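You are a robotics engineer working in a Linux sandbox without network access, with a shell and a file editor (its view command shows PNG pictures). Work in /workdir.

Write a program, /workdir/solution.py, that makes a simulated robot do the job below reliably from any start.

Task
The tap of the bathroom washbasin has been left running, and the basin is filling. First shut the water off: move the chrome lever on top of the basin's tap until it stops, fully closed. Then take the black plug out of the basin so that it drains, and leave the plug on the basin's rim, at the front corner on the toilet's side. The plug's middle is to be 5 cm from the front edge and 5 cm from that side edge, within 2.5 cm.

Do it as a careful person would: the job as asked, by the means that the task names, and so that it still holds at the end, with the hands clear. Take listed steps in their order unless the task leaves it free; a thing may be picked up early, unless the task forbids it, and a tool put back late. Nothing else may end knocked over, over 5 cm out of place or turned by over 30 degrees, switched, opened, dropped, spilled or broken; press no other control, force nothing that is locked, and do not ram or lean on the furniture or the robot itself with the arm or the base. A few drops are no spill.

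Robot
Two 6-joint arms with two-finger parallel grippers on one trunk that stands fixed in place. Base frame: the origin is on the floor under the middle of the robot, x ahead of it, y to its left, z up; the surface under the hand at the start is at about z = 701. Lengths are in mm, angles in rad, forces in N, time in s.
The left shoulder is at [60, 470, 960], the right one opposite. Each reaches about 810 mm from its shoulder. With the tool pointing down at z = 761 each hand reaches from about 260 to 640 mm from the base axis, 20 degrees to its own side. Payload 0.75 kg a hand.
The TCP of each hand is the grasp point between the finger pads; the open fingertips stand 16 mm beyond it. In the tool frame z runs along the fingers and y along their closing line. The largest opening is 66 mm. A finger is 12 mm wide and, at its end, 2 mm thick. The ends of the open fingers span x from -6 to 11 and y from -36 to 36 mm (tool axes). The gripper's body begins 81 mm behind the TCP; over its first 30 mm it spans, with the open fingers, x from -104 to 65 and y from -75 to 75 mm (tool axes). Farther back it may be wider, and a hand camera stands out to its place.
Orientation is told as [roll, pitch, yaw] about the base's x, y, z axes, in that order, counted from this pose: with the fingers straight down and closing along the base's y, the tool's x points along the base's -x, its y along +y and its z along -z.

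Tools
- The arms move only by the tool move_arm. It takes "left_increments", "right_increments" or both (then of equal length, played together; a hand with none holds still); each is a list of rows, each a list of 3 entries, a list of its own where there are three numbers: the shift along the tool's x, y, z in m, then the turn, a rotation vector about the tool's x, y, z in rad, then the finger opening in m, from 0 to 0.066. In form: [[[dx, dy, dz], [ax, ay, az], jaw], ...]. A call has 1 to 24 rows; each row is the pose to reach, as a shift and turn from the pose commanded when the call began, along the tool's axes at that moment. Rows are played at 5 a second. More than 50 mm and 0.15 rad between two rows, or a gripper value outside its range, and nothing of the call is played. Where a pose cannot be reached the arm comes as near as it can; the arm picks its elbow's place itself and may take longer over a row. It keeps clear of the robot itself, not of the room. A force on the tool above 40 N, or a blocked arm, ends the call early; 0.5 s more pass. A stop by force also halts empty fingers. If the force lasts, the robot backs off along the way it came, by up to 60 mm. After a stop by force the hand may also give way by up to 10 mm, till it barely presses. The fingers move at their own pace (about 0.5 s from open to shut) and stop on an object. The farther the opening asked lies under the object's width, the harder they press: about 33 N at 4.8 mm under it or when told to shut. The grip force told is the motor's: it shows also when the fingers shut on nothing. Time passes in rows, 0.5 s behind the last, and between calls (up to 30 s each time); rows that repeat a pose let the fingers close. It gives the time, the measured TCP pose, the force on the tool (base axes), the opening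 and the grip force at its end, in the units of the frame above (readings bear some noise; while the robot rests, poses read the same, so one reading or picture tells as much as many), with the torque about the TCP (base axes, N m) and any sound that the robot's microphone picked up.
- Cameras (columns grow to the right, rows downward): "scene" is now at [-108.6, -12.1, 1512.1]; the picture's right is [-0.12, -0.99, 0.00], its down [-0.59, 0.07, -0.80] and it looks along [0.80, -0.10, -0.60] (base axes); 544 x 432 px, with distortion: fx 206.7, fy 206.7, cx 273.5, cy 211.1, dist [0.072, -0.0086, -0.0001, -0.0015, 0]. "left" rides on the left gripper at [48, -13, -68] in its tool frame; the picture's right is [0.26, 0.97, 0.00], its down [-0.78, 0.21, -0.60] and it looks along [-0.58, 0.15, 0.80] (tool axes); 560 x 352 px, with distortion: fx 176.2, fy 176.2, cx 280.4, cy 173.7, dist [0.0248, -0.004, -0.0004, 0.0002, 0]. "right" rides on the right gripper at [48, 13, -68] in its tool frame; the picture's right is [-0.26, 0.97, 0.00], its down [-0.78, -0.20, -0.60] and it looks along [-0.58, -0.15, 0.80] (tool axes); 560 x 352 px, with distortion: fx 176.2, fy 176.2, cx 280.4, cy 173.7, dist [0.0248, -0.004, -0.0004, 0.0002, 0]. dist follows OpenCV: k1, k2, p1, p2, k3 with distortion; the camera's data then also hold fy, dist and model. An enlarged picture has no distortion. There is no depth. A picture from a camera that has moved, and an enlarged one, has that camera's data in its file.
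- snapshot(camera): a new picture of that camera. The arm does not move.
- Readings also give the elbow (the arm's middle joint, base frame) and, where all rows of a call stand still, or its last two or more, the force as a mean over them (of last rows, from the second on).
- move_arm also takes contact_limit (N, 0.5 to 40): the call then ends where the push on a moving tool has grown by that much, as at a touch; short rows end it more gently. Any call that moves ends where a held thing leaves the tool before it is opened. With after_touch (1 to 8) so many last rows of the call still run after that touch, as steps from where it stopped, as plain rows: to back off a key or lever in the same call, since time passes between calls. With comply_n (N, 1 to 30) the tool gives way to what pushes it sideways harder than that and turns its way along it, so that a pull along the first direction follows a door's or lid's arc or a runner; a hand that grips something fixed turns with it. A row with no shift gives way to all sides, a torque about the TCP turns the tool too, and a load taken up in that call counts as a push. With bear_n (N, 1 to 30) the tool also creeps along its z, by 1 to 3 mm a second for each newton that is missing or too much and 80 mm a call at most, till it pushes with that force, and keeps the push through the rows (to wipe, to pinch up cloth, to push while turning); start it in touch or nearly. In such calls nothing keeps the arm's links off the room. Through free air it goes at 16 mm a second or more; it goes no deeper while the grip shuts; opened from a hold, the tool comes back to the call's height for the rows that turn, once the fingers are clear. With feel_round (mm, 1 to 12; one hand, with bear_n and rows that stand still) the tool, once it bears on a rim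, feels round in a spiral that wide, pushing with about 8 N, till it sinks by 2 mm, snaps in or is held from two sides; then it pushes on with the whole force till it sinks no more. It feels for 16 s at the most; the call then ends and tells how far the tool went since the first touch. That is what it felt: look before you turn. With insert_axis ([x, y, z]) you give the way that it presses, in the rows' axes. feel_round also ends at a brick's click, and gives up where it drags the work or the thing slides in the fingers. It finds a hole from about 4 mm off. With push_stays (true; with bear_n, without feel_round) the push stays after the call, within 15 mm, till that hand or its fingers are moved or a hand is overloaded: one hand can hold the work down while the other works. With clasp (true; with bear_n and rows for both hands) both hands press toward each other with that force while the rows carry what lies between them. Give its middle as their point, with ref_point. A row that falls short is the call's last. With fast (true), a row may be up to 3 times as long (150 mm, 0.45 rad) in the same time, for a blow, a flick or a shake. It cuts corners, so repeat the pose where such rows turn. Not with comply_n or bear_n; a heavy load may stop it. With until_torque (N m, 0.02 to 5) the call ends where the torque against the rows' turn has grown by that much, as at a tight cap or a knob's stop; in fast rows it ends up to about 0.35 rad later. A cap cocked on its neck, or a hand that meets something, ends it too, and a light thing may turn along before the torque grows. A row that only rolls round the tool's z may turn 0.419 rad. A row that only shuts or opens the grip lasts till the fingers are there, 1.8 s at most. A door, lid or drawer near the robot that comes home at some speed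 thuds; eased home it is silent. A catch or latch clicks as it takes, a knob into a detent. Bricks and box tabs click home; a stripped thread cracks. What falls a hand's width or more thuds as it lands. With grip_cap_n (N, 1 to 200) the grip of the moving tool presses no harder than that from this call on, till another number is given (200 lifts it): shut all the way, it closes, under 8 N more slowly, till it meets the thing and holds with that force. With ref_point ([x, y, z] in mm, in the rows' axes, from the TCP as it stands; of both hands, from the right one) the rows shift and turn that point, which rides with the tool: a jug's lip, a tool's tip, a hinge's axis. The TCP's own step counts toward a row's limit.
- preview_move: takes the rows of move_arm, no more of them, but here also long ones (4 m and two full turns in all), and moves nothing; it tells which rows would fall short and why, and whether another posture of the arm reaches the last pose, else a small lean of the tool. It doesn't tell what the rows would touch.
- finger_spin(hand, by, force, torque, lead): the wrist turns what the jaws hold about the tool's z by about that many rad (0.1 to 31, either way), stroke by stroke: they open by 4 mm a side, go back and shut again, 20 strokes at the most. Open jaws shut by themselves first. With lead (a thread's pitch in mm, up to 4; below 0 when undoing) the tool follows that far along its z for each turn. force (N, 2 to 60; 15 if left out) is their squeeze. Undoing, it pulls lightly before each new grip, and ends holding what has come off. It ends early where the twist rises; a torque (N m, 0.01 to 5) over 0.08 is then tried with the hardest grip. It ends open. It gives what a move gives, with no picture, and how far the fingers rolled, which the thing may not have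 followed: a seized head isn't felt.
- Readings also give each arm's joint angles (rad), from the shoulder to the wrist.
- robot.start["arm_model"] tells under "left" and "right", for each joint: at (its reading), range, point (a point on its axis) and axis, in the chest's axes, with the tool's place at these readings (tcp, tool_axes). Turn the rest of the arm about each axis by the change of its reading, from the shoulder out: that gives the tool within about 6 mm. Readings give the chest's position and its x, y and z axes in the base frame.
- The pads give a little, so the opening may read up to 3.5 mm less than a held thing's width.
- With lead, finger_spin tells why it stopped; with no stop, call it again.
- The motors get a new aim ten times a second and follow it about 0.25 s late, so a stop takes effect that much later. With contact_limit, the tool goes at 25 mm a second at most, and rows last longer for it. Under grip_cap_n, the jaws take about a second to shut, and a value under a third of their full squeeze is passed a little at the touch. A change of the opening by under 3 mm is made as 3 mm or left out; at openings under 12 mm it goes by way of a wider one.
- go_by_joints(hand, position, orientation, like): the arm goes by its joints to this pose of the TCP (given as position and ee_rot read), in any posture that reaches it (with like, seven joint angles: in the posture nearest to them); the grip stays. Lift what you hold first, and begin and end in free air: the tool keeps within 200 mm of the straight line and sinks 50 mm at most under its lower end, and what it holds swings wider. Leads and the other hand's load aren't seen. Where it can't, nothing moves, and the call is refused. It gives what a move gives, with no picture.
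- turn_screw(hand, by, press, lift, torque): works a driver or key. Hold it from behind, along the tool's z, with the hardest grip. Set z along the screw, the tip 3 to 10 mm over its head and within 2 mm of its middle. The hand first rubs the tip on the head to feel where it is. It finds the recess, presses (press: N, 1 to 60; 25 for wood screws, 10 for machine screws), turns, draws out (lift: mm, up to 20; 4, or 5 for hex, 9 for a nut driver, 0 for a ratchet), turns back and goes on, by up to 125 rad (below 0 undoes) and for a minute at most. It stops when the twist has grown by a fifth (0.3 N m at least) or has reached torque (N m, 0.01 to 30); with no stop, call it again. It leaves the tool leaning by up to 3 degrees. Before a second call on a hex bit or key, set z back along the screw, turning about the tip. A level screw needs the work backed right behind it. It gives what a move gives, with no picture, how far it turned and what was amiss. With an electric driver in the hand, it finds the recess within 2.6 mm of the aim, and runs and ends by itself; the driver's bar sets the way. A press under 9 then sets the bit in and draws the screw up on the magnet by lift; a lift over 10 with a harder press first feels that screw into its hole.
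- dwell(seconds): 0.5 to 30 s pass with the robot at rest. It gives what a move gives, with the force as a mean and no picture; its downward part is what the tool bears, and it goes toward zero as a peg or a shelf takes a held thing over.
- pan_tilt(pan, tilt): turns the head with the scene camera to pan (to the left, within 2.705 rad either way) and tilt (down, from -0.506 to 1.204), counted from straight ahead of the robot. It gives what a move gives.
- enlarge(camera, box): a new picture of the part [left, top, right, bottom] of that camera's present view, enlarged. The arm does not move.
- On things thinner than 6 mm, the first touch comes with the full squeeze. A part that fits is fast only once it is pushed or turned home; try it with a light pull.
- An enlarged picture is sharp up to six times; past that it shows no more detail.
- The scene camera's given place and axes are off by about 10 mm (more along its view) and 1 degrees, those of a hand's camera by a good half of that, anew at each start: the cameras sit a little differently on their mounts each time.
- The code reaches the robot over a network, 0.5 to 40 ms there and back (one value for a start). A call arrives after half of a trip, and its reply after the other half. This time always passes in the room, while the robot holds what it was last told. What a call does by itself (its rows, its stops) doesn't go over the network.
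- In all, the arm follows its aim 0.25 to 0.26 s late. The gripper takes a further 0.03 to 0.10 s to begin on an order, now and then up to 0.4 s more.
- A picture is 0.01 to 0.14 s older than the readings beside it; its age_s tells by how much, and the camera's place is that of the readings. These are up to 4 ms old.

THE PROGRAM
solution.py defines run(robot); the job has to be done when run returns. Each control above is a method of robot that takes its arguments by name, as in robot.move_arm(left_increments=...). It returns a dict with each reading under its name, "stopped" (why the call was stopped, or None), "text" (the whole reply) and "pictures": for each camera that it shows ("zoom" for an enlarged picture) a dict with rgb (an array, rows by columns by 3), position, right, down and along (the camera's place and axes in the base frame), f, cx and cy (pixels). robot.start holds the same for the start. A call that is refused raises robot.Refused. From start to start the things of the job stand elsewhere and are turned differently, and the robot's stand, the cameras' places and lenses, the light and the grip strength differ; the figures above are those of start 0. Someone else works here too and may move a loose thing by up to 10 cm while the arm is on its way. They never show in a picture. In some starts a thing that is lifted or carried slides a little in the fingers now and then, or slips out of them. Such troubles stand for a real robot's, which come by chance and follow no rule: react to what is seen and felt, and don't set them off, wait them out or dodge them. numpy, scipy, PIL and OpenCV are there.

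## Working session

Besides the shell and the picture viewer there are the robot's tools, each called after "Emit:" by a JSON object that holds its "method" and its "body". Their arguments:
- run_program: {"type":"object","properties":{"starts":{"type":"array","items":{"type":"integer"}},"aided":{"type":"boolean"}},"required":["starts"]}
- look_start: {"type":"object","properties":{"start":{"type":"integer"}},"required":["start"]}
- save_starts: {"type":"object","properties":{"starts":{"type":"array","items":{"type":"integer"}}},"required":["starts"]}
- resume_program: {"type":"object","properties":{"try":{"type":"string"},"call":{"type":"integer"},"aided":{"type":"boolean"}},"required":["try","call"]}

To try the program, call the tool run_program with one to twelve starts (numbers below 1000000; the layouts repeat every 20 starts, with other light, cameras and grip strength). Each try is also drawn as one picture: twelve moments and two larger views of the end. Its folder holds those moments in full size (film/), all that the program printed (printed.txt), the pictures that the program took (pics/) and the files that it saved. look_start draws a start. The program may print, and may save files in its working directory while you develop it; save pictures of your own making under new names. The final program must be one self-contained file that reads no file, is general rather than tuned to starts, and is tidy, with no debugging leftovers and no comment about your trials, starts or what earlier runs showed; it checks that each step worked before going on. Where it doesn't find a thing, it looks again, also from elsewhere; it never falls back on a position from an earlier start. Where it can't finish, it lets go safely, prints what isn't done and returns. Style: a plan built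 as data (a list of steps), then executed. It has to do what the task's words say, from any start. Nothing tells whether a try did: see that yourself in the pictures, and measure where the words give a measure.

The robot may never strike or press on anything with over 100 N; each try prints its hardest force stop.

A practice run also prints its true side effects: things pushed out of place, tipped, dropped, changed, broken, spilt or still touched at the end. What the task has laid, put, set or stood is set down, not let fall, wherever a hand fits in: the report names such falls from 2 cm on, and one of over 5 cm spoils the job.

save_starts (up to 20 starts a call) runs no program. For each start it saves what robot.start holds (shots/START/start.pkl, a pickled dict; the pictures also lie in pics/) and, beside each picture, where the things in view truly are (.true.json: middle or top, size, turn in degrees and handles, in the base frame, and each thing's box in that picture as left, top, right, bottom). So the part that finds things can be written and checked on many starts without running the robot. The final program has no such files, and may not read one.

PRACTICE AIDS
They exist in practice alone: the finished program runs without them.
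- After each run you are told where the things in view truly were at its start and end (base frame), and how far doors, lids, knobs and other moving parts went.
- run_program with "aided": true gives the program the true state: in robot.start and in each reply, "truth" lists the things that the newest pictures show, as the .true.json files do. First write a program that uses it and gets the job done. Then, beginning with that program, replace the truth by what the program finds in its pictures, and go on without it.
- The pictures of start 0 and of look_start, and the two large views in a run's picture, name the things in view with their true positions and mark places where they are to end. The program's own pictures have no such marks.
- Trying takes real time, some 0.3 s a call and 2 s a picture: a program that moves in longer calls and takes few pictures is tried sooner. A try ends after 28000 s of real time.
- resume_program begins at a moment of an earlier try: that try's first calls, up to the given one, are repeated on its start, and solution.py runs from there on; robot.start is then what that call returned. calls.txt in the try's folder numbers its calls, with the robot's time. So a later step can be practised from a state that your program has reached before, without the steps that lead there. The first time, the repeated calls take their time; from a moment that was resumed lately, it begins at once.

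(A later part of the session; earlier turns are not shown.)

View /workdir/pics/m0.png

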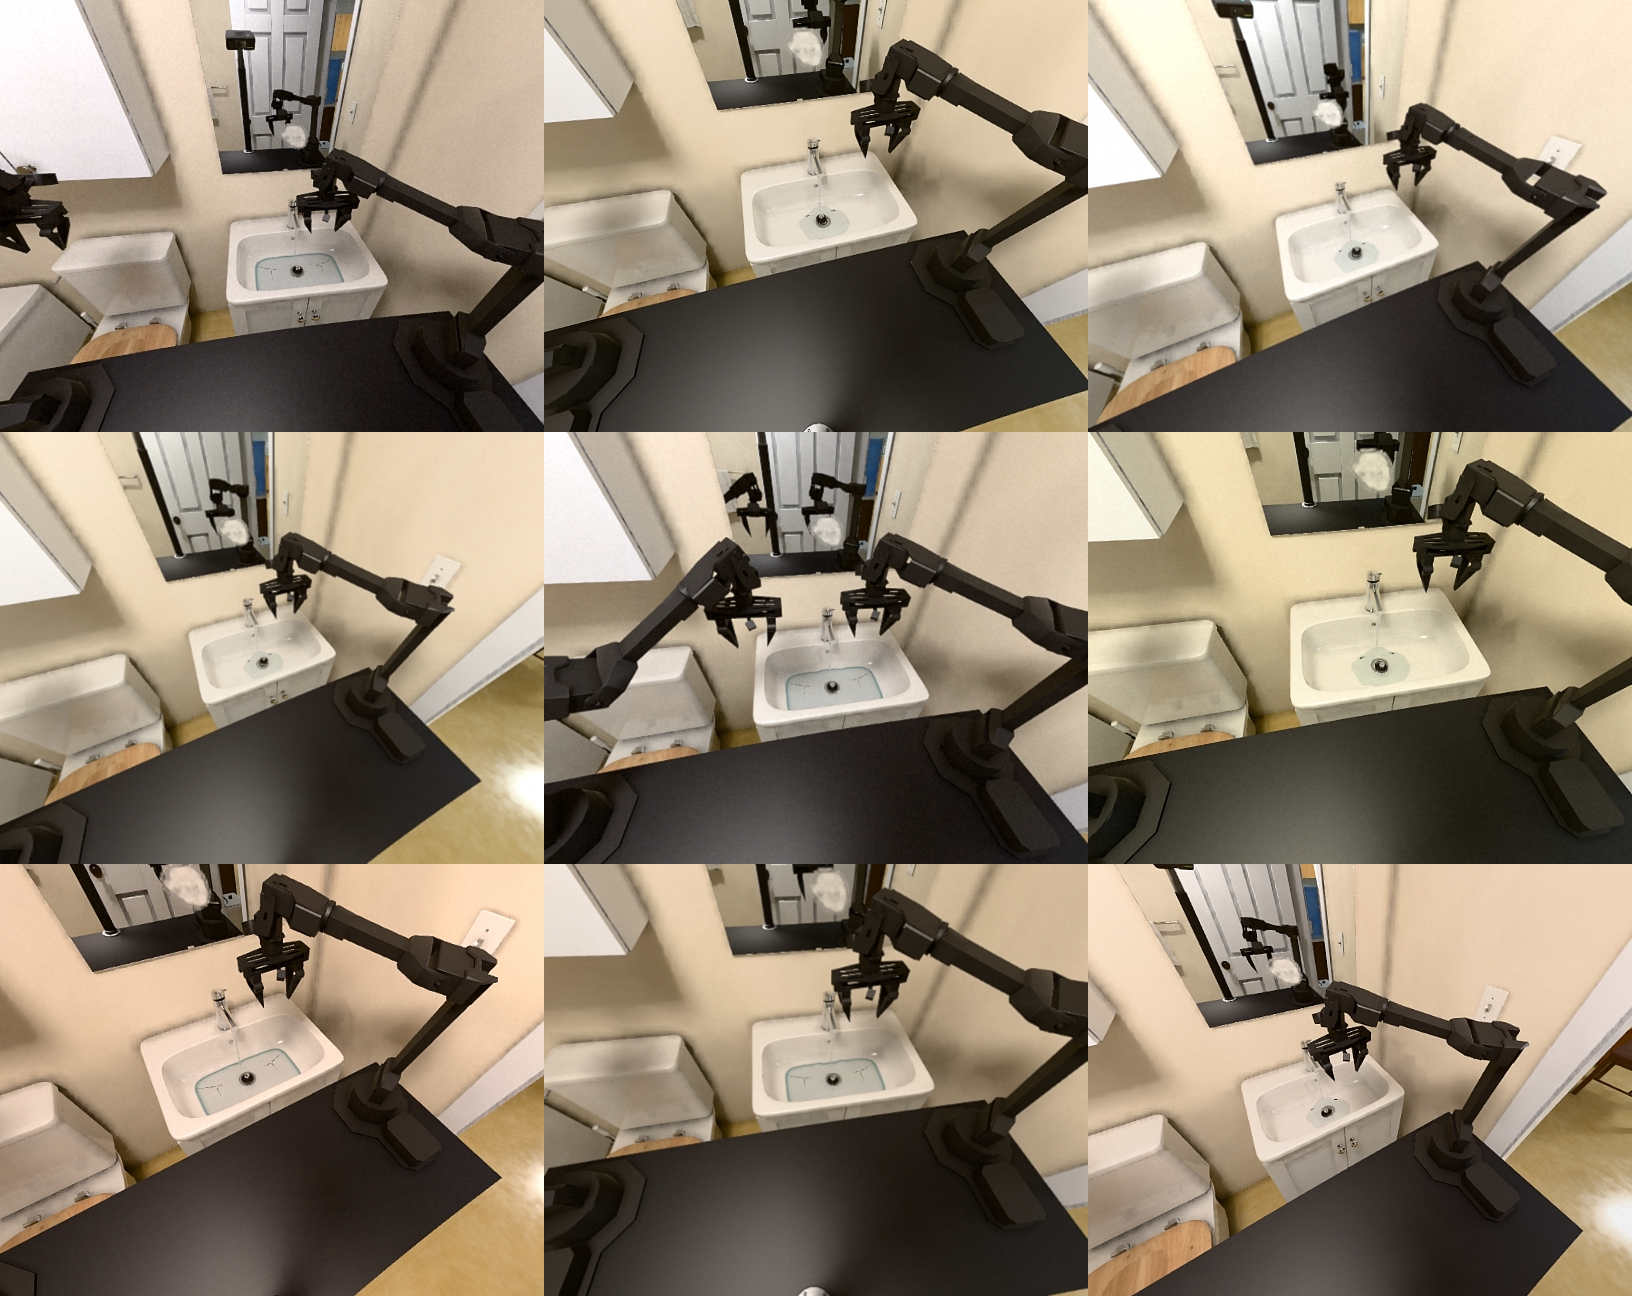

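View /workdir/pics/m1.png

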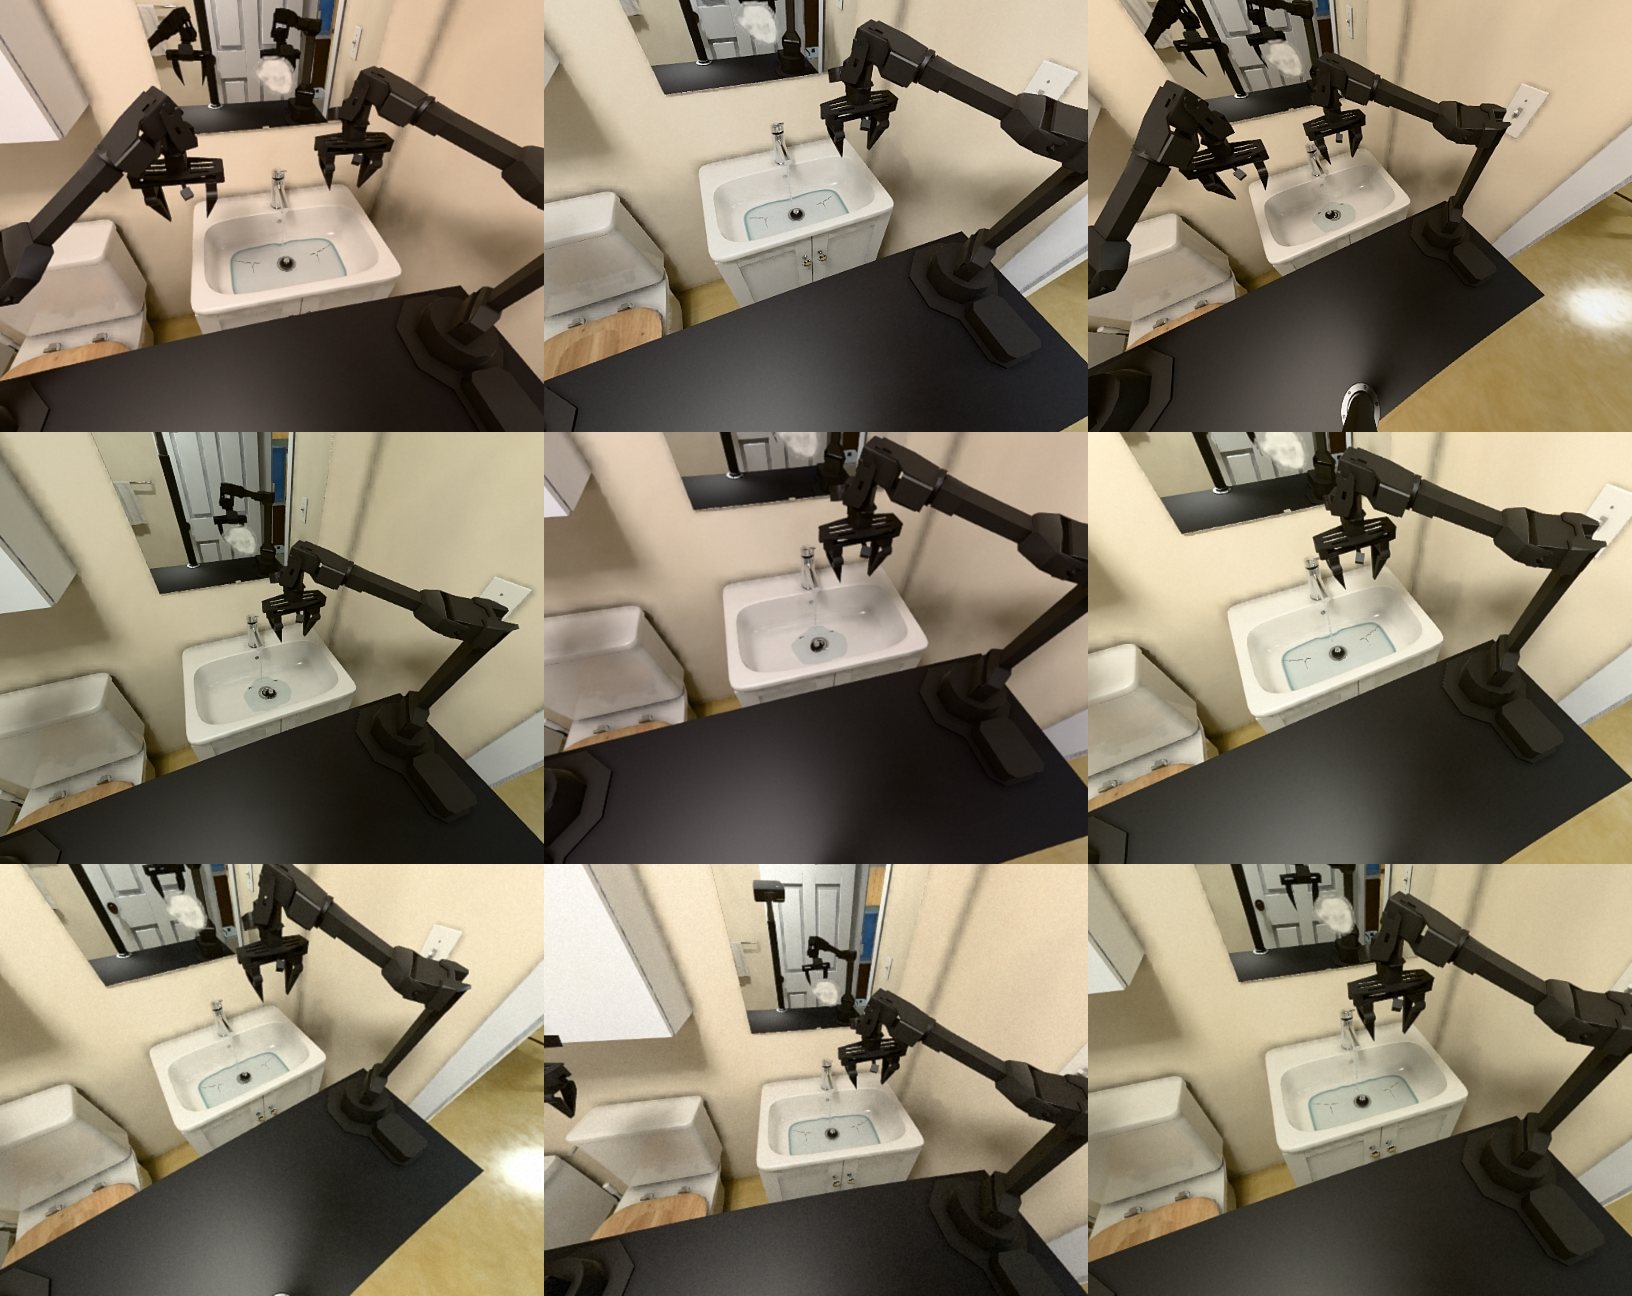

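```bash
cd /workdir; cat > solution.py <<'E'
import numpy as np, cv2
def proj(p, X):
    R=np.array([p['right'],p['down'],p['along']]); q=R@(np.array(X,float)-p['position'])
    K=np.array([[p['f'],0,p['cx']],[0,p.get('fy',p['f']),p['cy']],[0,0,1]])
    return cv2.projectPoints(q[None],np.zeros(3),np.zeros(3),K,np.array(p.get('dist',np.zeros(5)),float))[0].ravel()
def run(robot):
    s=robot.start
    T={o['name']:o for o in (s['truth'] if isinstance(s['truth'],list) else s['truth']['things'])}
    print(s['truth'])
    for cam in ('scene','right'):
        p=s['pictures'][cam]
        for X,h in ((np.array(T['bathroom basin lever']['centre'])-[20,0,40],35),(T['plug']['centre'],25),(np.array(T['vanity unit']['centre'])+[0,0,420],100)):
            u=proj(p,X)
            r=robot.enlarge(camera=cam,box=[int(u[0]-h),int(u[1]-h),int(u[0]+h),int(u[1]+h)])
            print(r['text']); print(r.keys(), {k:(v.shape if k=='rgb' else v) for k,v in r['pictures']['zoom'].items()})
    r=robot.move_arm(right_increments=[[[0,0,0.01],[0,0,0],0.0]]*5)
    print(r['text']); print(r.keys(), r['pictures'].keys())
    r=robot.preview_move(right_increments=[[[0,0,0.3],[0,0,0],0.0],[[-0.5,0,0.3],[0,0,0],0.0]])
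    print(r['text']); print(r.keys())
    for i in range(8):
        r=robot.dwell(seconds=30)
        r=robot.snapshot(camera='scene'); print(r['text'], r['truth'])
E
```

```text
(no output)
```

Emit:
{"method": "run_program", "body": {"starts": [0], "aided": true}}

```text
start 0: the program ran to its end; ended at 246 s after 24 calls; force stops 0; side effects: none; picture: runs/002_start0/film.png
truly, at the start (base frame, mm): bathroom basin lever middle [628.0, -180.0, 991.0], turned to 20.0 degrees (shut 0.0, open 22.0); plug middle [475.0, -183.0, 714.0], turned 92.0 degrees; vanity unit middle [497.0, -180.0, 420.0], turned -90.0 degrees; medicine cabinet right door middle [529.0, 463.0, 1524.0], turned to 0.0 degrees (shut 0.0, open 105.0)
truly, at the end (base frame, mm): bathroom basin lever middle [628.0, -180.0, 991.0], turned to 20.0 degrees (shut 0.0, open 22.0); plug middle [475.0, -183.0, 714.0], turned 92.0 degrees; vanity unit middle [497.0, -180.0, 420.0], turned -90.0 degrees; medicine cabinet right door middle [529.0, 463.0, 1524.0], turned to 0.0 degrees (shut 0.0, open 105.0)
truly, parts that move: bathroom basin lever turns from 0 (shut) to 22 (open) degrees: 20 at the start, 20 to 20 on the way, 20 at the end; medicine cabinet right door turns from 0 (shut) to 105 (open) degrees: 0 at the start, 0 to 0 on the way, 0 at the end
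inet right door', 'centre': [529.0, 463.0, 1524.0], 'handles': [[498.0, 585.0, 1245.0]], 'moves': 'turns', 'axis': [0.0, 0.0, 1.0], 'pivot': [520.0, 302.0, 0.0], 'now': 0.0, 'shut_open': [0.0, 105.0]}]
taken [{'name': 'bathroom basin lever', 'centre': [628.0, -180.0, 991.0], 'handles': [[579.0, -180.0, 1027.0]], 'moves': 'turns', 'axis': [0.0, 1.0, 0.0], 'pivot': [641.0, -180.0, 975.0], 'now': 20.0, 'shut_open': [0.0, 22.0]}, {'name': 'plug', 'centre': [475.0, -183.0, 714.0], 'size': [48.0, 48.0, 27.0], 'yaw': 92.0, 'tilt': 0, 'foot_top_z': [701.0, 728.0], 'handles': [[475.0, -183.0, 723.0]]}, {'name': 'vanity unit', 'centre': [497.0, -180.0, 420.0], 'size': [600.0, 440.0, 840.0], 'yaw': -90.0, 'tilt': 0, 'foot_top_z': [0.0, 840.0]}, {'name': 'medicine cabinet right door', 'centre': [529.0, 463.0, 1524.0], 'handles': [[498.0, 585.0, 1245.0]], 'moves': 'turns', 'axis': [0.0, 0.0, 1.0], 'pivot': [520.0, 302.0, 0.0], 'now': 0.0, 'shut_open': [0.0, 105.0]}]
taken [{'name': 'bathroom basin lever', 'centre': [628.0, -180.0, 991.0], 'handles': [[579.0, -180.0, 1027.0]], 'moves': 'turns', 'axis': [0.0, 1.0, 0.0], 'pivot': [641.0, -180.0, 975.0], 'now': 20.0, 'shut_open': [0.0, 22.0]}, {'name': 'plug', 'centre': [475.0, -183.0, 714.0], 'size': [48.0, 48.0, 27.0], 'yaw': 92.0, 'tilt': 0, 'foot_top_z': [701.0, 728.0], 'handles': [[475.0, -183.0, 723.0]]}, {'name': 'vanity unit', 'centre': [497.0, -180.0, 420.0], 'size': [600.0, 440.0, 840.0], 'yaw': -90.0, 'tilt': 0, 'foot_top_z': [0.0, 840.0]}, {'name': 'medicine cabinet right door', 'centre': [529.0, 463.0, 1524.0], 'handles': [[498.0, 585.0, 1245.0]], 'moves': 'turns', 'axis': [0.0, 0.0, 1.0], 'pivot': [520.0, 302.0, 0.0], 'now': 0.0, 'shut_open': [0.0, 105.0]}]
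taken [{'name': 'bathroom basin lever', 'centre': [628.0, -180.0, 991.0], 'handles': [[579.0, -180.0, 1027.0]], 'moves': 'turns', 'axis': [0.0, 1.0, 0.0], 'pivot': [641.0, -180.0, 975.0], 'now': 20.0, 'shut_open': [0.0, 22.0]}, {'name': 'plug', 'centre': [475.0, -183.0, 714.0], 'size': [48.0, 48.0, 27.0], 'yaw': 92.0, 'tilt': 0, 'foot_top_z': [701.0, 728.0], 'handles': [[475.0, -183.0, 723.0]]}, {'name': 'vanity unit', 'centre': [497.0, -180.0, 420.0], 'size': [600.0, 440.0, 840.0], 'yaw': -90.0, 'tilt': 0, 'foot_top_z': [0.0, 840.0]}, {'name': 'medicine cabinet right door', 'centre': [529.0, 463.0, 1524.0], 'handles': [[498.0, 585.0, 1245.0]], 'moves': 'turns', 'axis': [0.0, 0.0, 1.0], 'pivot': [520.0, 302.0, 0.0], 'now': 0.0, 'shut_open': [0.0, 105.0]}]
```

```bash
cd /workdir/runs/002_start0; ls . pics film; cut -c1-700 printed.txt | head -70; cat calls.txt | cut -c1-200
```

```text
.:
calls.txt
film
film.png
pics
printed.txt
solution.py

film:
00_0s.png
01_32s.png
02_63s.png
03_93s.png
04_93s.png
05_124s.png
06_154s.png
07_185s.png
08_185s.png
09_215s.png
10_246s.png
11_246s.png

pics:
000_left.json
000_left.png
000_right.json
000_right.png
000_scene.json
000_scene.png
001_zoom.json
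001_zoom.png
002_zoom.json
002_zoom.png
003_zoom.json
003_zoom.png
004_zoom.json
004_zoom.png
005_zoom.json
005_zoom.png
006_zoom.json
006_zoom.png
011_scene.json
011_scene.png
014_scene.json
014_scene.png
017_scene.json
017_scene.png
020_scene.json
020_scene.png
023_scene.json
023_scene.png
026_scene.json
026_scene.png
029_scene.json
029_scene.png
032_scene.json
032_scene.png
[{'name': 'bathroom basin lever', 'centre': [628.0, -180.0, 991.0], 'handles': [[579.0, -180.0, 1027.0]], 'moves': 'turns', 'axis': [0.0, 1.0, 0.0], 'pivot': [641.0, -180.0, 975.0], 'now': 20.0, 'shut_open': [0.0, 22.0]}, {'name': 'plug', 'centre': [475.0, -183.0, 714.0], 'size': [48.0, 48.0, 27.0], 'yaw': 92.0, 'tilt': 0, 'foot_top_z': [701.0, 728.0], 'handles': [[475.0, -183.0, 723.0]]}, {'name': 'vanity unit', 'centre': [497.0, -180.0, 420.0], 'size': [600.0, 440.0, 840.0], 'yaw': -90.0, 'tilt': 0, 'foot_top_z': [0.0, 840.0]}, {'name': 'medicine cabinet right door', 'centre': [529.0, 463.0, 1524.0], 'handles': [[498.0, 585.0, 1245.0]], 'moves': 'turns', 'axis': [0.0, 0.0, 1.0], 'pivot': [
6.23 times; it has an f, cx and cy of its own
dict_keys(['stopped', 'text', '6.23 times; it has an f, cx and cy of its own', 'truth', 'pictures']) {'position': array([-108.6,  -12.1, 1512.1]), 'right': array([-0.1221, -0.9925,  0.    ]), 'down': array([-0.594 ,  0.0731, -0.8011]), 'along': array([ 0.7951, -0.0978, -0.5985]), 'f': 1287.8, 'cx': 163.4, 'cy': 205.7, 'age_s': 0.02, 'rgb': (435, 544, 3)}
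8.84 times; it has an f, cx and cy of its own
dict_keys(['stopped', 'text', '8.84 times; it has an f, cx and cy of its own', 'truth', 'pictures']) {'position': array([-108.6,  -12.1, 1512.1]), 'right': array([-0.1221, -0.9925,  0.    ]), 'down': array([-0.594 ,  0.0731, -0.8011]), 'along': array([ 0.7951, -0.0978, -0.5985]), 'f': 1827.9, 'cx': 91.4, 'cy': -307.2, 'age_s': 0.04, 'rgb': (435, 544, 3)}
2.22 times; it has an f, cx and cy of its own
dict_keys(['stopped', 'text', '2.22 times; it has an f, cx and cy of its own', 'truth', 'pictures']) {'position': array([-108.6,  -12.1, 1512.1]), 'right': array([-0.1221, -0.9925,  0.    ]), 'down': array([-0.594 ,  0.0731, -0.8011]), 'along': array([ 0.7951, -0.0978, -0.5985]), 'f': 459.7, 'cx': 228.0, 'cy': 137.1, 'age_s': 0.026, 'rgb': (435, 544, 3)}
5.03 times; it has an f, cx and cy of its own
dict_keys(['stopped', 'text', '5.03 times; it has an f, cx and cy of its own', 'truth', 'pictures']) {'position': array([ 251.4, -179. , 1199.9]), 'right': array([ 0.255 ,  0.9669, -0.0081]), 'down': array([ 0.7815, -0.2011,  0.5906]), 'along': array([ 0.5694, -0.1568, -0.807 ]), 'f': 886.1, 'cx': 81.7, 'cy': -111.8, 'age_s': 0.02, 'rgb': (350, 560, 3)}
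7.03 times; it has an f, cx and cy of its own
dict_keys(['stopped', 'text', '7.03 times; it has an f, cx and cy of its own', 'truth', 'pictures']) {'position': array([ 251.4, -179. , 1199.9]), 'right': array([ 0.255 ,  0.9669, -0.0081]), 'down': array([ 0.7815, -0.2011,  0.5906]), 'along': array([ 0.5694, -0.1568, -0.807 ]), 'f': 1238.3, 'cx': 149.6, 'cy': 446.0, 'age_s': 0.03, 'rgb': (350, 560, 3)}
1.76 times; it has an f, cx and cy of its own
dict_keys(['stopped', 'text', '1.76 times; it has an f, cx and cy of its own', 'truth', 'pictures']) {'position': array([ 251.4, -179.1, 1199.9]), 'right': array([ 0.255 ,  0.9669, -0.0081]), 'down': array([ 0.7815, -0.2011,  0.5906]), 'along': array([ 0.5694, -0.1568, -0.807 ]), 'f': 310.8, 'cx': 235.8, 'cy': 189.8, 'age_s': 0.04, 'rgb': (350, 560, 3)}
t: 1.6
left_position: [300.2, 469.6, 1157.4]
left_ee_rot: [0.002, 0.009, 0.0]
left_force: [-0.2, -0.5, -1.2]
left_mean force: [-0.39, -0.63, -1.05]
left_wrist_torque: [0.04, -0.26, 0.04]
left_width: 66.0
left_grasp_force: 0.1
left_joint angles: [0.003, -0.337, 0.0, 1.588, -0.002, 1.901, 0.002]
left_elbow: [17.1, 470.1, 1262.9]
right_position: [299.1, -190.2, 1120.6]
right_ee_rot: [-0.012, 0.014, 0.002]
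right_force: [6.3, 6.1, 6.8]
right_mean force: [7.02, 8.46, 8.39]
right_wrist_torque: [-0.16, 0.27, 0.05]
right_width: 0.0
right_grasp_force: 25.6
right_joint angles: [0.862, 0.065, 0.0, 1.288, 0.003, 1.806, 0.86]
right_elbow: [110.8, -410.0, 1255.8]
right joints allow a turn about the tool's z of: [2.094, -3.84]
chest position: [-0.2, 0.0, 960.0]
chest axes: [[1.0, 0.0, 0.0], [0.0, 1.0, 0.0], [0.0, 0.0, 1.0]]
head pan, tilt: [-0.122, 0.642]
dict_keys(['stopped', 'text', 't', 'left_position', 'left_ee_rot', 'left_force', 'left_mean force', 'left_wrist_torque', 'left_width', 'left_grasp_force', 'left_joint angles', 'left_elbow', 'right_position', 'right_ee_rot', 'right_force', 'right_mean force', 'right_wrist_torque', 'right_width', 'right_grasp_force', 'right_joint angles', 'right_elbow', "right joints allow a turn about the tool's z of", 'chest position', 'chest axes', 'head pan, tilt', 'truth', 'pictures']) dict_keys([])
right hand would fall short: row 2 (row 2: joint 2 at its end (1 is at the shoulder); short by 204.0 mm and 0.0 rad; no clear posture reaches the last pose from here)
dict_keys(['stopped', 'text', 'right hand would fall short', 'truth', 'pictures'])
taken [{'name': 'bathroom basin lever', 'centre': [628.0, -180.0, 991.0], 'handles': [[579.0, -180.0, 1027.0]], 'moves': 'turns', 'axis': [0.0, 1.0, 0.0], 'pivot': [641.0, -180.0, 975.0], 'now': 20.0, 'shut_open': [0.0, 22.0]}, {'name': 'plug', 'centre': [475.0, -183.0, 714.0], 'size': [48.0, 48.0, 27.0], 'yaw': 92.0, 'tilt': 0, 'foot_top_z': [701.0, 728.0], 'handles': [[475.0, -183.0, 723.0]]}, {'name': 'vanity unit', 'centre': [497.0, -180.0, 420.0], 'size': [600.0, 440.0, 840.0], 'yaw': -90.0, 'tilt': 0, 'foot_top_z': [0.0, 840.0]}, {'name': 'medicine cabinet right door', 'centre': [529.0, 463.0, 1524.0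], 'handles': [[498.0, 585.0, 1245.0]], 'moves': 'turns', 'axis': [0.0, 0.0, 1.0], 'piv
taken [{'name': 'bathroom basin lever', 'centre': [628.0, -180.0, 991.0], 'handles': [[579.0, -180.0, 1027.0]], 'moves': 'turns', 'axis': [0.0, 1.0, 0.0], 'pivot': [641.0, -180.0, 975.0], 'now': 20.0, 'shut_open': [0.0, 22.0]}, {'name': 'plug', 'centre': [475.0, -183.0, 714.0], 'size': [48.0, 48.0, 27.0], 'yaw': 92.0, 'tilt': 0, 'foot_top_z': [701.0, 728.0], 'handles': [[475.0, -183.0, 723.0]]}, {'name': 'vanity unit', 'centre': [497.0, -180.0, 420.0], 'size': [600.0, 440.0, 840.0], 'yaw': -90.0, 'tilt': 0, 'foot_top_z': [0.0, 840.0]}, {'name': 'medicine cabinet right door', 'centre': [529.0, 463.0, 1524.0], 'handles': [[498.0, 585.0, 1245.0]], 'moves': 'turns', 'axis': [0.0, 0.0, 1.0], 'piv
taken [{'name': 'bathroom basin lever', 'centre': [628.0, -180.0, 991.0], 'handles': [[579.0, -180.0, 1027.0]], 'moves': 'turns', 'axis': [0.0, 1.0, 0.0], 'pivot': [641.0, -180.0, 975.0], 'now': 20.0, 'shut_open': [0.0, 22.0]}, {'name': 'plug', 'centre': [475.0, -183.0, 714.0], 'size': [48.0, 48.0, 27.0], 'yaw': 92.0, 'tilt': 0, 'foot_top_z': [701.0, 728.0], 'handles': [[475.0, -183.0, 723.0]]}, {'name': 'vanity unit', 'centre': [497.0, -180.0, 420.0], 'size': [600.0, 440.0, 840.0], 'yaw': -90.0, 'tilt': 0, 'foot_top_z': [0.0, 840.0]}, {'name': 'medicine cabinet right door', 'centre': [529.0, 463.0, 1524.0], 'handles': [[498.0, 585.0, 1245.0]], 'moves': 'turns', 'axis': [0.0, 0.0, 1.0], 'piv
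taken [{'name': 'bathroom basin lever', 'centre': [628.0, -180.0, 991.0], 'handles': [[579.0, -180.0, 1027.0]], 'moves': 'turns', 'axis': [0.0, 1.0, 0.0], 'pivot': [641.0, -180.0, 975.0], 'now': 20.0, 'shut_open': [0.0, 22.0]}, {'name': 'plug', 'centre': [475.0, -183.0, 714.0], 'size': [48.0, 48.0, 27.0], 'yaw': 92.0, 'tilt': 0, 'foot_top_z': [701.0, 728.0], 'handles': [[475.0, -183.0, 723.0]]}, {'name': 'vanity unit', 'centre': [497.0, -180.0, 420.0], 'size': [600.0, 440.0, 840.0], 'yaw': -90.0, 'tilt': 0, 'foot_top_z': [0.0, 840.0]}, {'name': 'medicine cabinet right door', 'centre': [529.0, 463.0, 1524.0], 'handles': [[498.0, 585.0, 1245.0]], 'moves': 'turns', 'axis': [0.0, 0.0, 1.0], 'piv
taken [{'name': 'bathroom basin lever', 'centre': [628.0, -180.0, 991.0], 'handles': [[579.0, -180.0, 1027.0]], 'moves': 'turns', 'axis': [0.0, 1.0, 0.0], 'pivot': [641.0, -180.0, 975.0], 'now': 20.0, 'shut_open': [0.0, 22.0]}, {'name': 'plug', 'centre': [475.0, -183.0, 714.0], 'size': [48.0, 48.0, 27.0], 'yaw': 92.0, 'tilt': 0, 'foot_top_z': [701.0, 728.0], 'handles': [[475.0, -183.0, 723.0]]}, {'name': 'vanity unit', 'centre': [497.0, -180.0, 420.0], 'size': [600.0, 440.0, 840.0], 'yaw': -90.0, 'tilt': 0, 'foot_top_z': [0.0, 840.0]}, {'name': 'medicine cabinet right door', 'centre': [529.0, 463.0, 1524.0], 'handles': [[498.0, 585.0, 1245.0]], 'moves': 'turns', 'axis': [0.0, 0.0, 1.0], 'piv
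taken [{'name': 'bathroom basin lever', 'centre': [628.0, -180.0, 991.0], 'handles': [[579.0, -180.0, 1027.0]], 'moves': 'turns', 'axis': [0.0, 1.0, 0.0], 'pivot': [641.0, -180.0, 975.0], 'now': 20.0, 'shut_open': [0.0, 22.0]}, {'name': 'plug', 'centre': [475.0, -183.0, 714.0], 'size': [48.0, 48.0, 27.0], 'yaw': 92.0, 'tilt': 0, 'foot_top_z': [701.0, 728.0], 'handles': [[475.0, -183.0, 723.0]]}, {'name': 'vanity unit', 'centre': [497.0, -180.0, 420.0], 'size': [600.0, 440.0, 840.0], 'yaw': -90.0, 'tilt': 0, 'foot_top_z': [0.0, 840.0]}, {'name': 'medicine cabinet right door', 'centre': [529.0, 463.0, 1524.0], 'handles': [[498.0, 585.0, 1245.0]], 'moves': 'turns', 'axis': [0.0, 0.0, 1.0], 'piv
taken [{'name': 'bathroom basin lever', 'centre': [628.0, -180.0, 991.0], 'handles': [[579.0, -180.0, 1027.0]], 'moves': 'turns', 'axis': [0.0, 1.0, 0.0], 'pivot': [641.0, -180.0, 975.0], 'now': 20.0, 'shut_open': [0.0, 22.0]}, {'name': 'plug', 'centre': [475.0, -183.0, 714.0], 'size': [48.0, 48.0, 27.0], 'yaw': 92.0, 'tilt': 0, 'foot_top_z': [701.0, 728.0], 'handles': [[475.0, -183.0, 723.0]]}, {'name': 'vanity unit', 'centre': [497.0, -180.0, 420.0], 'size': [600.0, 440.0, 840.0], 'yaw': -90.0, 'tilt': 0, 'foot_top_z': [0.0, 840.0]}, {'name': 'medicine cabinet right door', 'centre': [529.0, 463.0, 1524.0], 'handles': [[498.0, 585.0, 1245.0]], 'moves': 'turns', 'axis': [0.0, 0.0, 1.0], 'piv
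taken [{'name': 'bathroom basin lever', 'centre': [628.0, -180.0, 991.0], 'handles': [[579.0, -180.0, 1027.0]], 'moves': 'turns', 'axis': [0.0, 1.0, 0.0], 'pivot': [641.0, -180.0, 975.0], 'now': 20.0, 'shut_open': [0.0, 22.0]}, {'name': 'plug', 'centre': [475.0, -183.0, 714.0], 'size': [48.0, 48.0, 27.0], 'yaw': 92.0, 'tilt': 0, 'foot_top_z': [701.0, 728.0], 'handles': [[475.0, -183.0, 723.0]]}, {'name': 'vanity unit', 'centre': [497.0, -180.0, 420.0], 'size': [600.0, 440.0, 840.0], 'yaw': -90.0, 'tilt': 0, 'foot_top_z': [0.0, 840.0]}, {'name': 'medicine cabinet right door', 'centre': [529.0, 463.0, 1524.0], 'handles': [[498.0, 585.0, 1245.0]], 'moves': 'turns', 'axis': [0.0, 0.0, 1.0], 'piv
1 0.0 s enlarge
2 0.1 s enlarge
3 0.1 s enlarge
4 0.1 s enlarge
5 0.1 s enlarge
6 0.1 s enlarge
7 1.6 s move_arm
8 1.6 s preview_move
9 32.1 s dwell
10 32.1 s snapshot
11 62.6 s dwell
12 62.7 s snapshot
13 93.2 s dwell
14 93.2 s snapshot
15 123.7 s dwell
16 123.7 s snapshot
17 154.2 s dwell
18 154.2 s snapshot
19 184.7 s dwell
20 184.8 s snapshot
21 215.3 s dwell
22 215.3 s snapshot
23 245.8 s dwell
24 245.8 s snapshot
```

View /workdir/runs/002_start0/film.png

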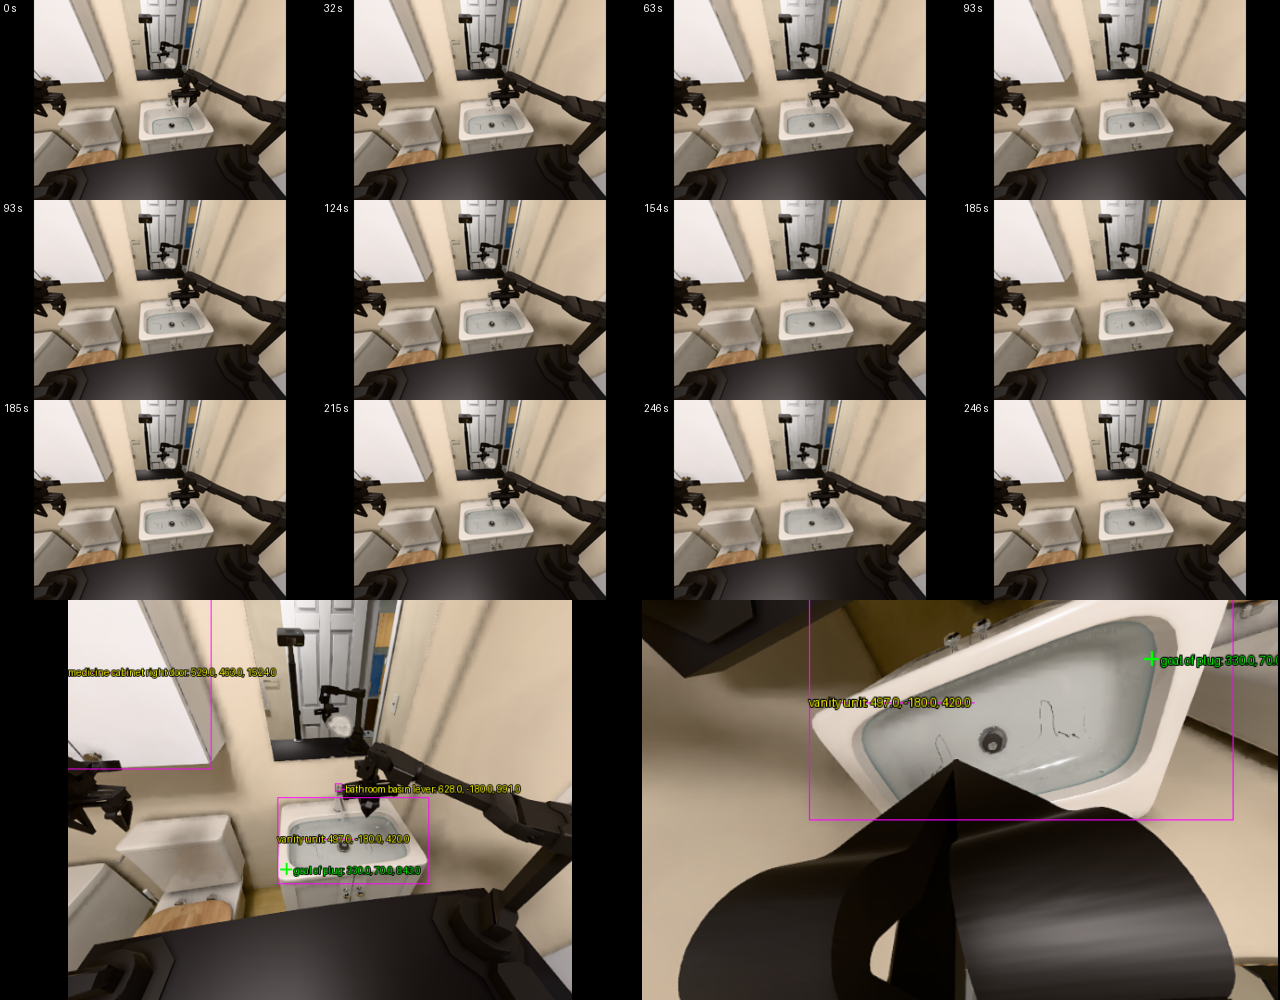

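```bash
cd /workdir; cat > mont.py <<'E'
import sys, numpy as np, cv2
def mont(files, out, cols=3, scale=1.0):
    ims=[cv2.imread(f) if isinstance(f,str) else f for f in files]
    h=max(i.shape[0] for i in ims); w=max(i.shape[1] for i in ims)
    rows=(len(ims)+cols-1)//cols
    M=np.zeros((rows*h,cols*w,3),np.uint8)
    for k,i in enumerate(ims):
        M[k//cols*h:k//cols*h+i.shape[0],k%cols*w:k%cols*w+i.shape[1]]=i
        if isinstance(files[k],str):
            p=files[k].split('/'); cv2.putText(M,(p[-3] if len(p)>2 else '')+' '+p[-1],(k%cols*w+3,k//cols*h+14),0,0.45,(0,0,255),1)
    if scale!=1: M=cv2.resize(M,None,fx=scale,fy=scale,interpolation=cv2.INTER_AREA)
    cv2.imwrite(out,M)
if __name__=='__main__':
    mont(sys.argv[4:],sys.argv[1],int(sys.argv[2]),float(sys.argv[3]))
E
python3 mont.py pics/a.png 3 1 runs/002_start0/pics/00[1-6]_zoom.png
```

```text
(no output)
```

View /workdir/pics/a.png

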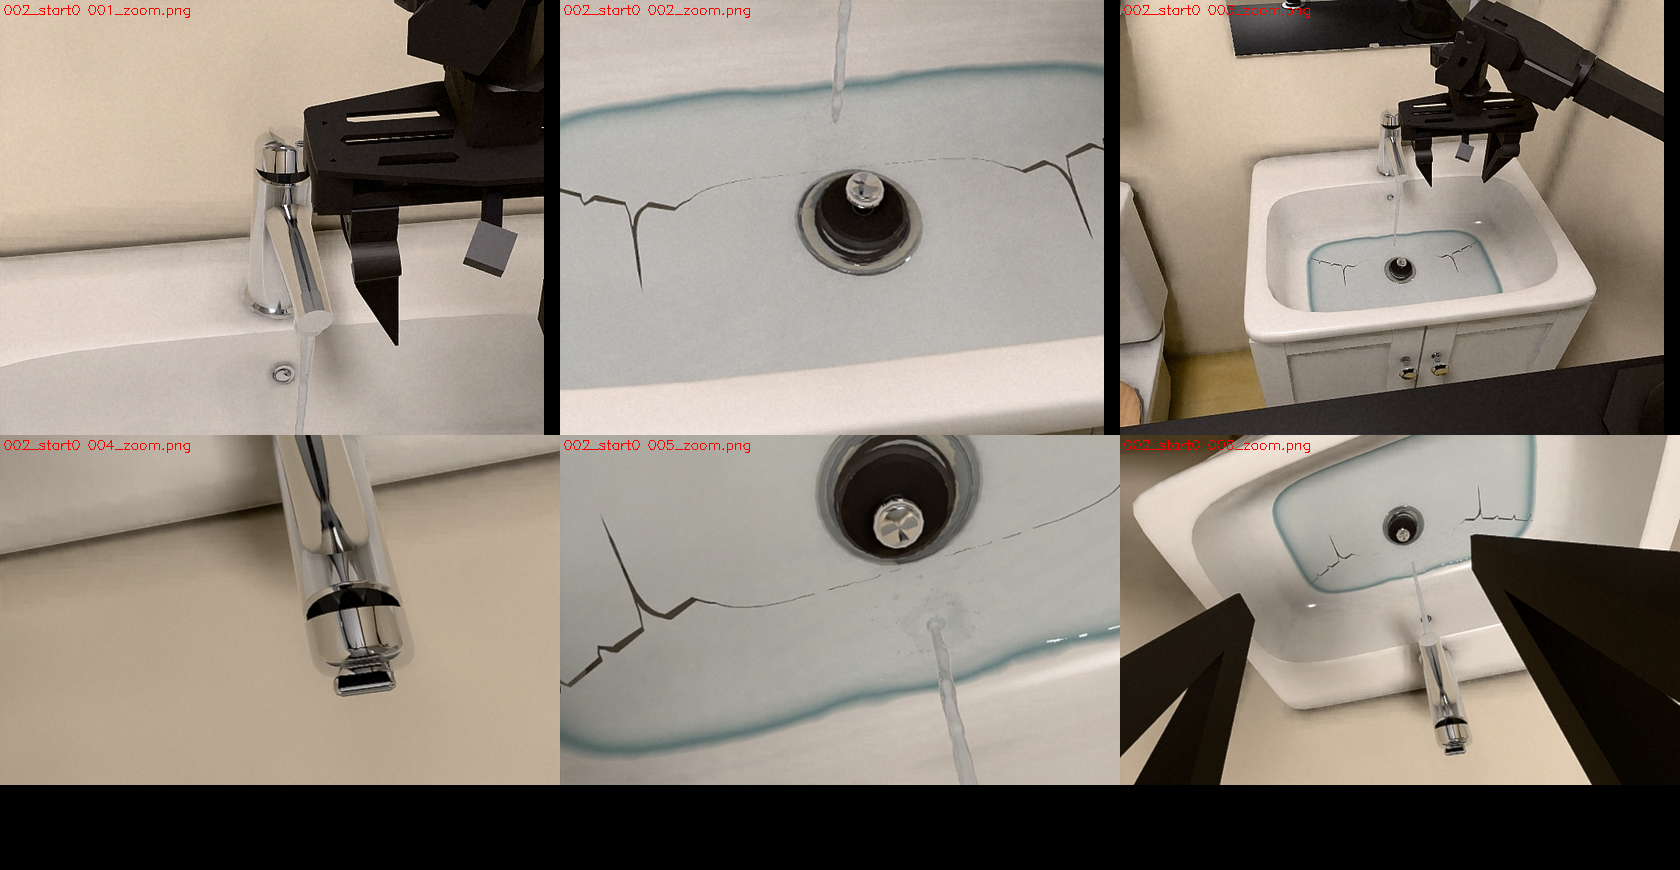

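```bash
cd /workdir; mkdir -p dev; cat > dev/lib0.py <<'E'
import numpy as np, cv2, pickle
from scipy.spatial.transform import Rotation as Rot
R0=np.diag([-1.,1,-1])
def proj(p, X):
    R=np.array([p['right'],p['down'],p['along']]); q=(np.atleast_2d(np.array(X,float))-p['position'])@R.T
    K=np.array([[p['f'],0,p['cx']],[0,p.get('fy',p['f']),p['cy']],[0,0,1]])
    return cv2.projectPoints(q,np.zeros(3),np.zeros(3),K,np.array(p.get('dist',np.zeros(5)),float))[0].reshape(-1,2)
def ori(yaw,lean,roll=0):
    return Rot.from_euler('xyz',[0,-lean,yaw],degrees=True).as_matrix()@R0@Rot.from_euler('z',roll,degrees=True).as_matrix()
class Rig:
    def __init__(s,robot):
        s.robot=robot; s.r=robot.start; s.jaw={'left':66,'right':66}; s.log=[]
        s.T={}
        s.tr(robot.start)
    def tr(s,r):
        for o in r.get('truth',[]) or []: s.T[o['name']]=o
    def pose(s,h='right'):
        return np.array(s.r[h+'_position']), Rot.from_euler('xyz',s.r[h+'_ee_rot']).as_matrix()@R0
    def go(s,P=None,R=None,jaw=None,h='right',step=35,hold=1,**kw):
        p,Q=s.pose(h)
        P=p if P is None else np.array(P,float); R=Q if R is None else R
        if jaw is not None: s.jaw[h]=jaw
        d=Q.T@(P-p); w=Rot.from_matrix(Q.T@R).as_rotvec()
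        n=int(max(1,np.ceil(np.linalg.norm(d)/step),np.ceil(np.linalg.norm(w)/0.12)))
        rows=[[(d*k/n/1000).tolist(),(w*k/n).tolist(),s.jaw[h]/1000] for k in range(1,n+1)]
        rows+=[rows[-1]]*hold
        s.r=s.robot.move_arm(**{h+'_increments':rows[:24]},**kw)
        p,Q=s.pose(h)
        print(f"t={s.r['t']} go {h} {np.round(P,1)} err {np.round(p-P,1)} rot {np.round(Rot.from_matrix(Q@R.T).as_rotvec(degrees=True),1)} F {s.r[h+'_force']} w {s.r[h+'_width']} g {s.r[h+'_grasp_force']} q {s.r[h+'_joint angles']} stop {s.r['stopped']}", {k:v for k,v in s.r.items() if not k.startswith(('left_','right_','chest','head','right joints','left joints')) and k not in ('t','text','stopped','truth','pictures')})
        if n>24 and not s.r['stopped']: return s.go(P,R,jaw,h,step,hold,**kw)
        return s.r
    def keep(s,tag,cam,p):
        s.log.append(dict(tag=tag,cam=cam,pic=p,r={k:v for k,v in s.r.items() if k not in('pictures','text')},T=dict(s.T)))
        return p
    def snap(s,cam,tag=''):
        r=s.robot.snapshot(camera=cam); s.tr(r)
        return s.keep(tag,cam,r['pictures'][cam])
    def box(s,cam,box,tag=''):
        r=s.robot.enlarge(camera=cam,box=[int(round(b)) for b in box]); s.tr(r)
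        return s.keep(tag,cam,r['pictures']['zoom'])
    def zoom(s,cam,p,X,rad,tag=''):
        u=proj(p,X)[0]; H,W=p['rgb'].shape[:2]
        hh=min(rad*p['f']/((np.array(X)-p['position'])@p['along']),H/2); hw=hh*W/H
        u=np.clip(u,[hw,hh],[W-hw,H-hh])
        return s.box(cam,[u[0]-hw,u[1]-hh,u[0]+hw,u[1]+hh],tag)
    def save(s):
        pickle.dump(s.log,open('log.pkl','wb'))
E
cat > dev/e1.py <<'E'
def run(robot):
    g=Rig(robot); T=g.T
    V=np.array(T['vanity unit']['centre'])*[1,1,0]
    L=np.array(T['bathroom basin lever']['centre']); P=np.array(T['plug']['centre'])
    g.go([300,470,1157],ori(0,0),h='left')
    g.go([330,-400,1130],ori(0,0))
    g.r=robot.pan_tilt(pan=float(np.arctan2(V[1],V[0]+110)),tilt=0.8)
    p=g.snap('scene','wide'); g.zoom('scene',p,V+[0,0,850],300,'basin'); g.zoom('scene',p,L-[30,0,40],130,'tap')
    g.go(V+[90,-190,960],ori(90,45))
    p=g.snap('right','side'); g.zoom('right',p,L-[30,0,0],70,'sidez')
    g.go(V+[-120,-190,1050],ori(40,15))
    p=g.snap('right','o1')
    g.go(V+[-100,0,1100],ori(0,15))
    p=g.snap('right','o2')
    g.go(V+[0,0,1120],ori(28,40))
    p=g.snap('right','o3')
    g.go(V+[60,0,1090],ori(28,40))
    p=g.snap('right','o4');g.zoom('right',p,L-[30,0,0],70,'o4z')
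    g.go(V+[-80,0,1050],ori(50,20))
    p=g.snap('right','o5')
    g.go(P+[-20,-30,170],ori(50,20))
    p=g.snap('right','o6')
    g.go(P+[-5,-10,70],ori(50,20))
    p=g.snap('right','o7'); g.zoom('right',p,P,50,'o7z')
    p=g.snap('scene','wide2'); g.zoom('scene',p,P+[0,0,60],160,'hand')
    g.go(P+[0,-100,45],ori(90,0))
    p=g.snap('right','o8'); g.zoom('right',p,P,45,'o8z')
    g.save()
E
cat dev/lib0.py dev/e1.py > solution.py
```

```text
(no output)
```

Emit:
{"method": "run_program", "body": {"starts": [0], "aided": true}}

```text
start 0: the program ran to its end; ended at 23 s after 30 calls; force stops 0; side effects: none; picture: runs/003_start0/film.png
truly, at the start (base frame, mm): bathroom basin lever middle [628.0, -180.0, 991.0], turned to 20.0 degrees (shut 0.0, open 22.0); plug middle [475.0, -183.0, 714.0], turned 92.0 degrees; vanity unit middle [497.0, -180.0, 420.0], turned -90.0 degrees; medicine cabinet right door middle [529.0, 463.0, 1524.0], turned to 0.0 degrees (shut 0.0, open 105.0)
truly, at the end (base frame, mm): bathroom basin lever middle [628.0, -180.0, 991.0], turned to 20.0 degrees (shut 0.0, open 22.0); plug middle [475.0, -183.0, 714.0], turned 92.0 degrees; vanity unit middle [497.0, -180.0, 420.0], turned -90.0 degrees; right vanity unit door middle [298.0, -327.0, 456.0], turned to 0.0 degrees (shut 0.0, open 108.0); left vanity unit door middle [298.0, -33.0, 456.0], turned to 0.0 degrees (shut 0.0, open 108.0); medicine cabinet right door middle [529.0, 463.0, 1524.0], turned to 0.0 degrees (shut 0.0, open 105.0)
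truly, parts that move: bathroom basin lever turns from 0 (shut) to 22 (open) degrees: 20 at the start, 20 to 20 on the way, 20 at the end; medicine cabinet right door turns from 0 (shut) to 105 (open) degrees: 0 at the start, 0 to 0 on the way, 0 at the end; bathroom light switch turns from 0 (shut) to 50 (open) degrees: 50 at the start, 50 to 50 on the way, 50 at the end; right vanity unit door turns from 0 (shut) to 108 (open) degrees: 0 at the start, 0 to 0 on the way, 0 at the end; left vanity unit door turns from 0 (shut) to 108 (open) degrees: 0 at the start, 0 to 0 on the way, 0 at the end
t=0.9 go left [ 300.  470. 1157.] err [ 0.5 -0.4  0.4] rot [ 0.1  0.4 -0. ] F [5.3, -0.9, 6.8] w 66.0 g 0.0 q [0.003, -0.337, 0.0, 1.588, -0.002, 1.899, 0.002] stop None {}
t=3.0 go right [ 330. -400. 1130.] err [ 2.9  0.8 -1.8] rot [0.3 0.6 0.1] F [13.2, 4.7, 11.2] w 66.0 g 0.1 q [0.248, -0.227, 0.0, 1.588, 0.009, 1.791, 0.248] stop None {}
t=7.9 go right [ 587. -370.  960.] err [-1.6 -1.7  3.4] rot [-0.  -0.1 -0.1] F [-26.0, 3.6, -3.0] w 66.0 g 0.0 q [-0.082, 0.663, 0.0, 1.093, 0.785, 1.494, -1.759] stop None {}
t=10.4 go right [ 377. -370. 1050.] err [ 2.7 -0.4 -3.7] rot [ 0.2 -0.   0.2] F [13.4, 2.3, 3.0] w 66.0 g 0.1 q [0.23, -0.232, 0.0, 1.892, 0.127, 1.25, -0.497] stop None {}
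t=12.4 go right [ 397. -180. 1100.] err [-3.9 -3.1  1.3] rot [-0.2 -0.3  0.2] F [-12.7, -13.2, -12.5] w 66.0 g 0.1 q [0.798, 0.155, 0.0, 1.258, -0.192, 1.543, 0.782] stop None {}
t=14.3 go right [ 497. -180. 1120.] err [ 3.   4.8 -9.4] rot [-0.8  1.2 -0.3] F [15.6, 12.8, 8.9] w 66.0 g 0.1 q [0.625, 0.159, 0.0, 1.344, -0.11, 0.972, 0.169] stop None {}
t=15.4 go right [ 557. -180. 1090.] err [-5.6 -5.   8.6] rot [ 0.5 -0.6 -0.1] F [-17.5, -8.3, -7.6] w 66.0 g 0.1 q [0.536, 0.274, 0.0, 1.241, -0.037, 0.916, 0.061] stop None {}
t=17.1 go right [ 417. -180. 1050.] err [10.3  3.2 -9.7] rot [-0.3 -0.2 -0.6] F [16.9, 11.2, 2.8] w 66.0 g 0.0 q [0.646, 0.15, 0.0, 1.485, 0.073, 1.166, -0.237] stop None {}
t=18.9 go right [ 455. -213.  884.] err [-2.5  4.  17.4] rot [ 0.8 -1.   0.9] F [2.7, 3.2, 7.0] w 66.0 g 0.0 q [0.536, 0.279, 0.0, 1.794, 0.183, 0.728, -0.471] stop None {}
t=20.4 go right [ 470. -193.  784.] err [-4.2 -4.3 -4.8] rot [-0.5  0.9 -0.2] F [-13.7, -7.5, 5.0] w 66.0 g 0.1 q [0.548, 0.576, 0.0, 1.773, 0.234, 0.487, -0.513] stop None {}
t=22.6 go right [ 475. -283.  759.] err [0.  3.2 0.5] rot [ 0.4 -0.4 -0.1] F [-16.4, -6.9, 4.0] w 66.0 g 0.0 q [0.428, 0.663, 0.0, 1.641, 0.003, 0.831, -1.143] stop None {}
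```

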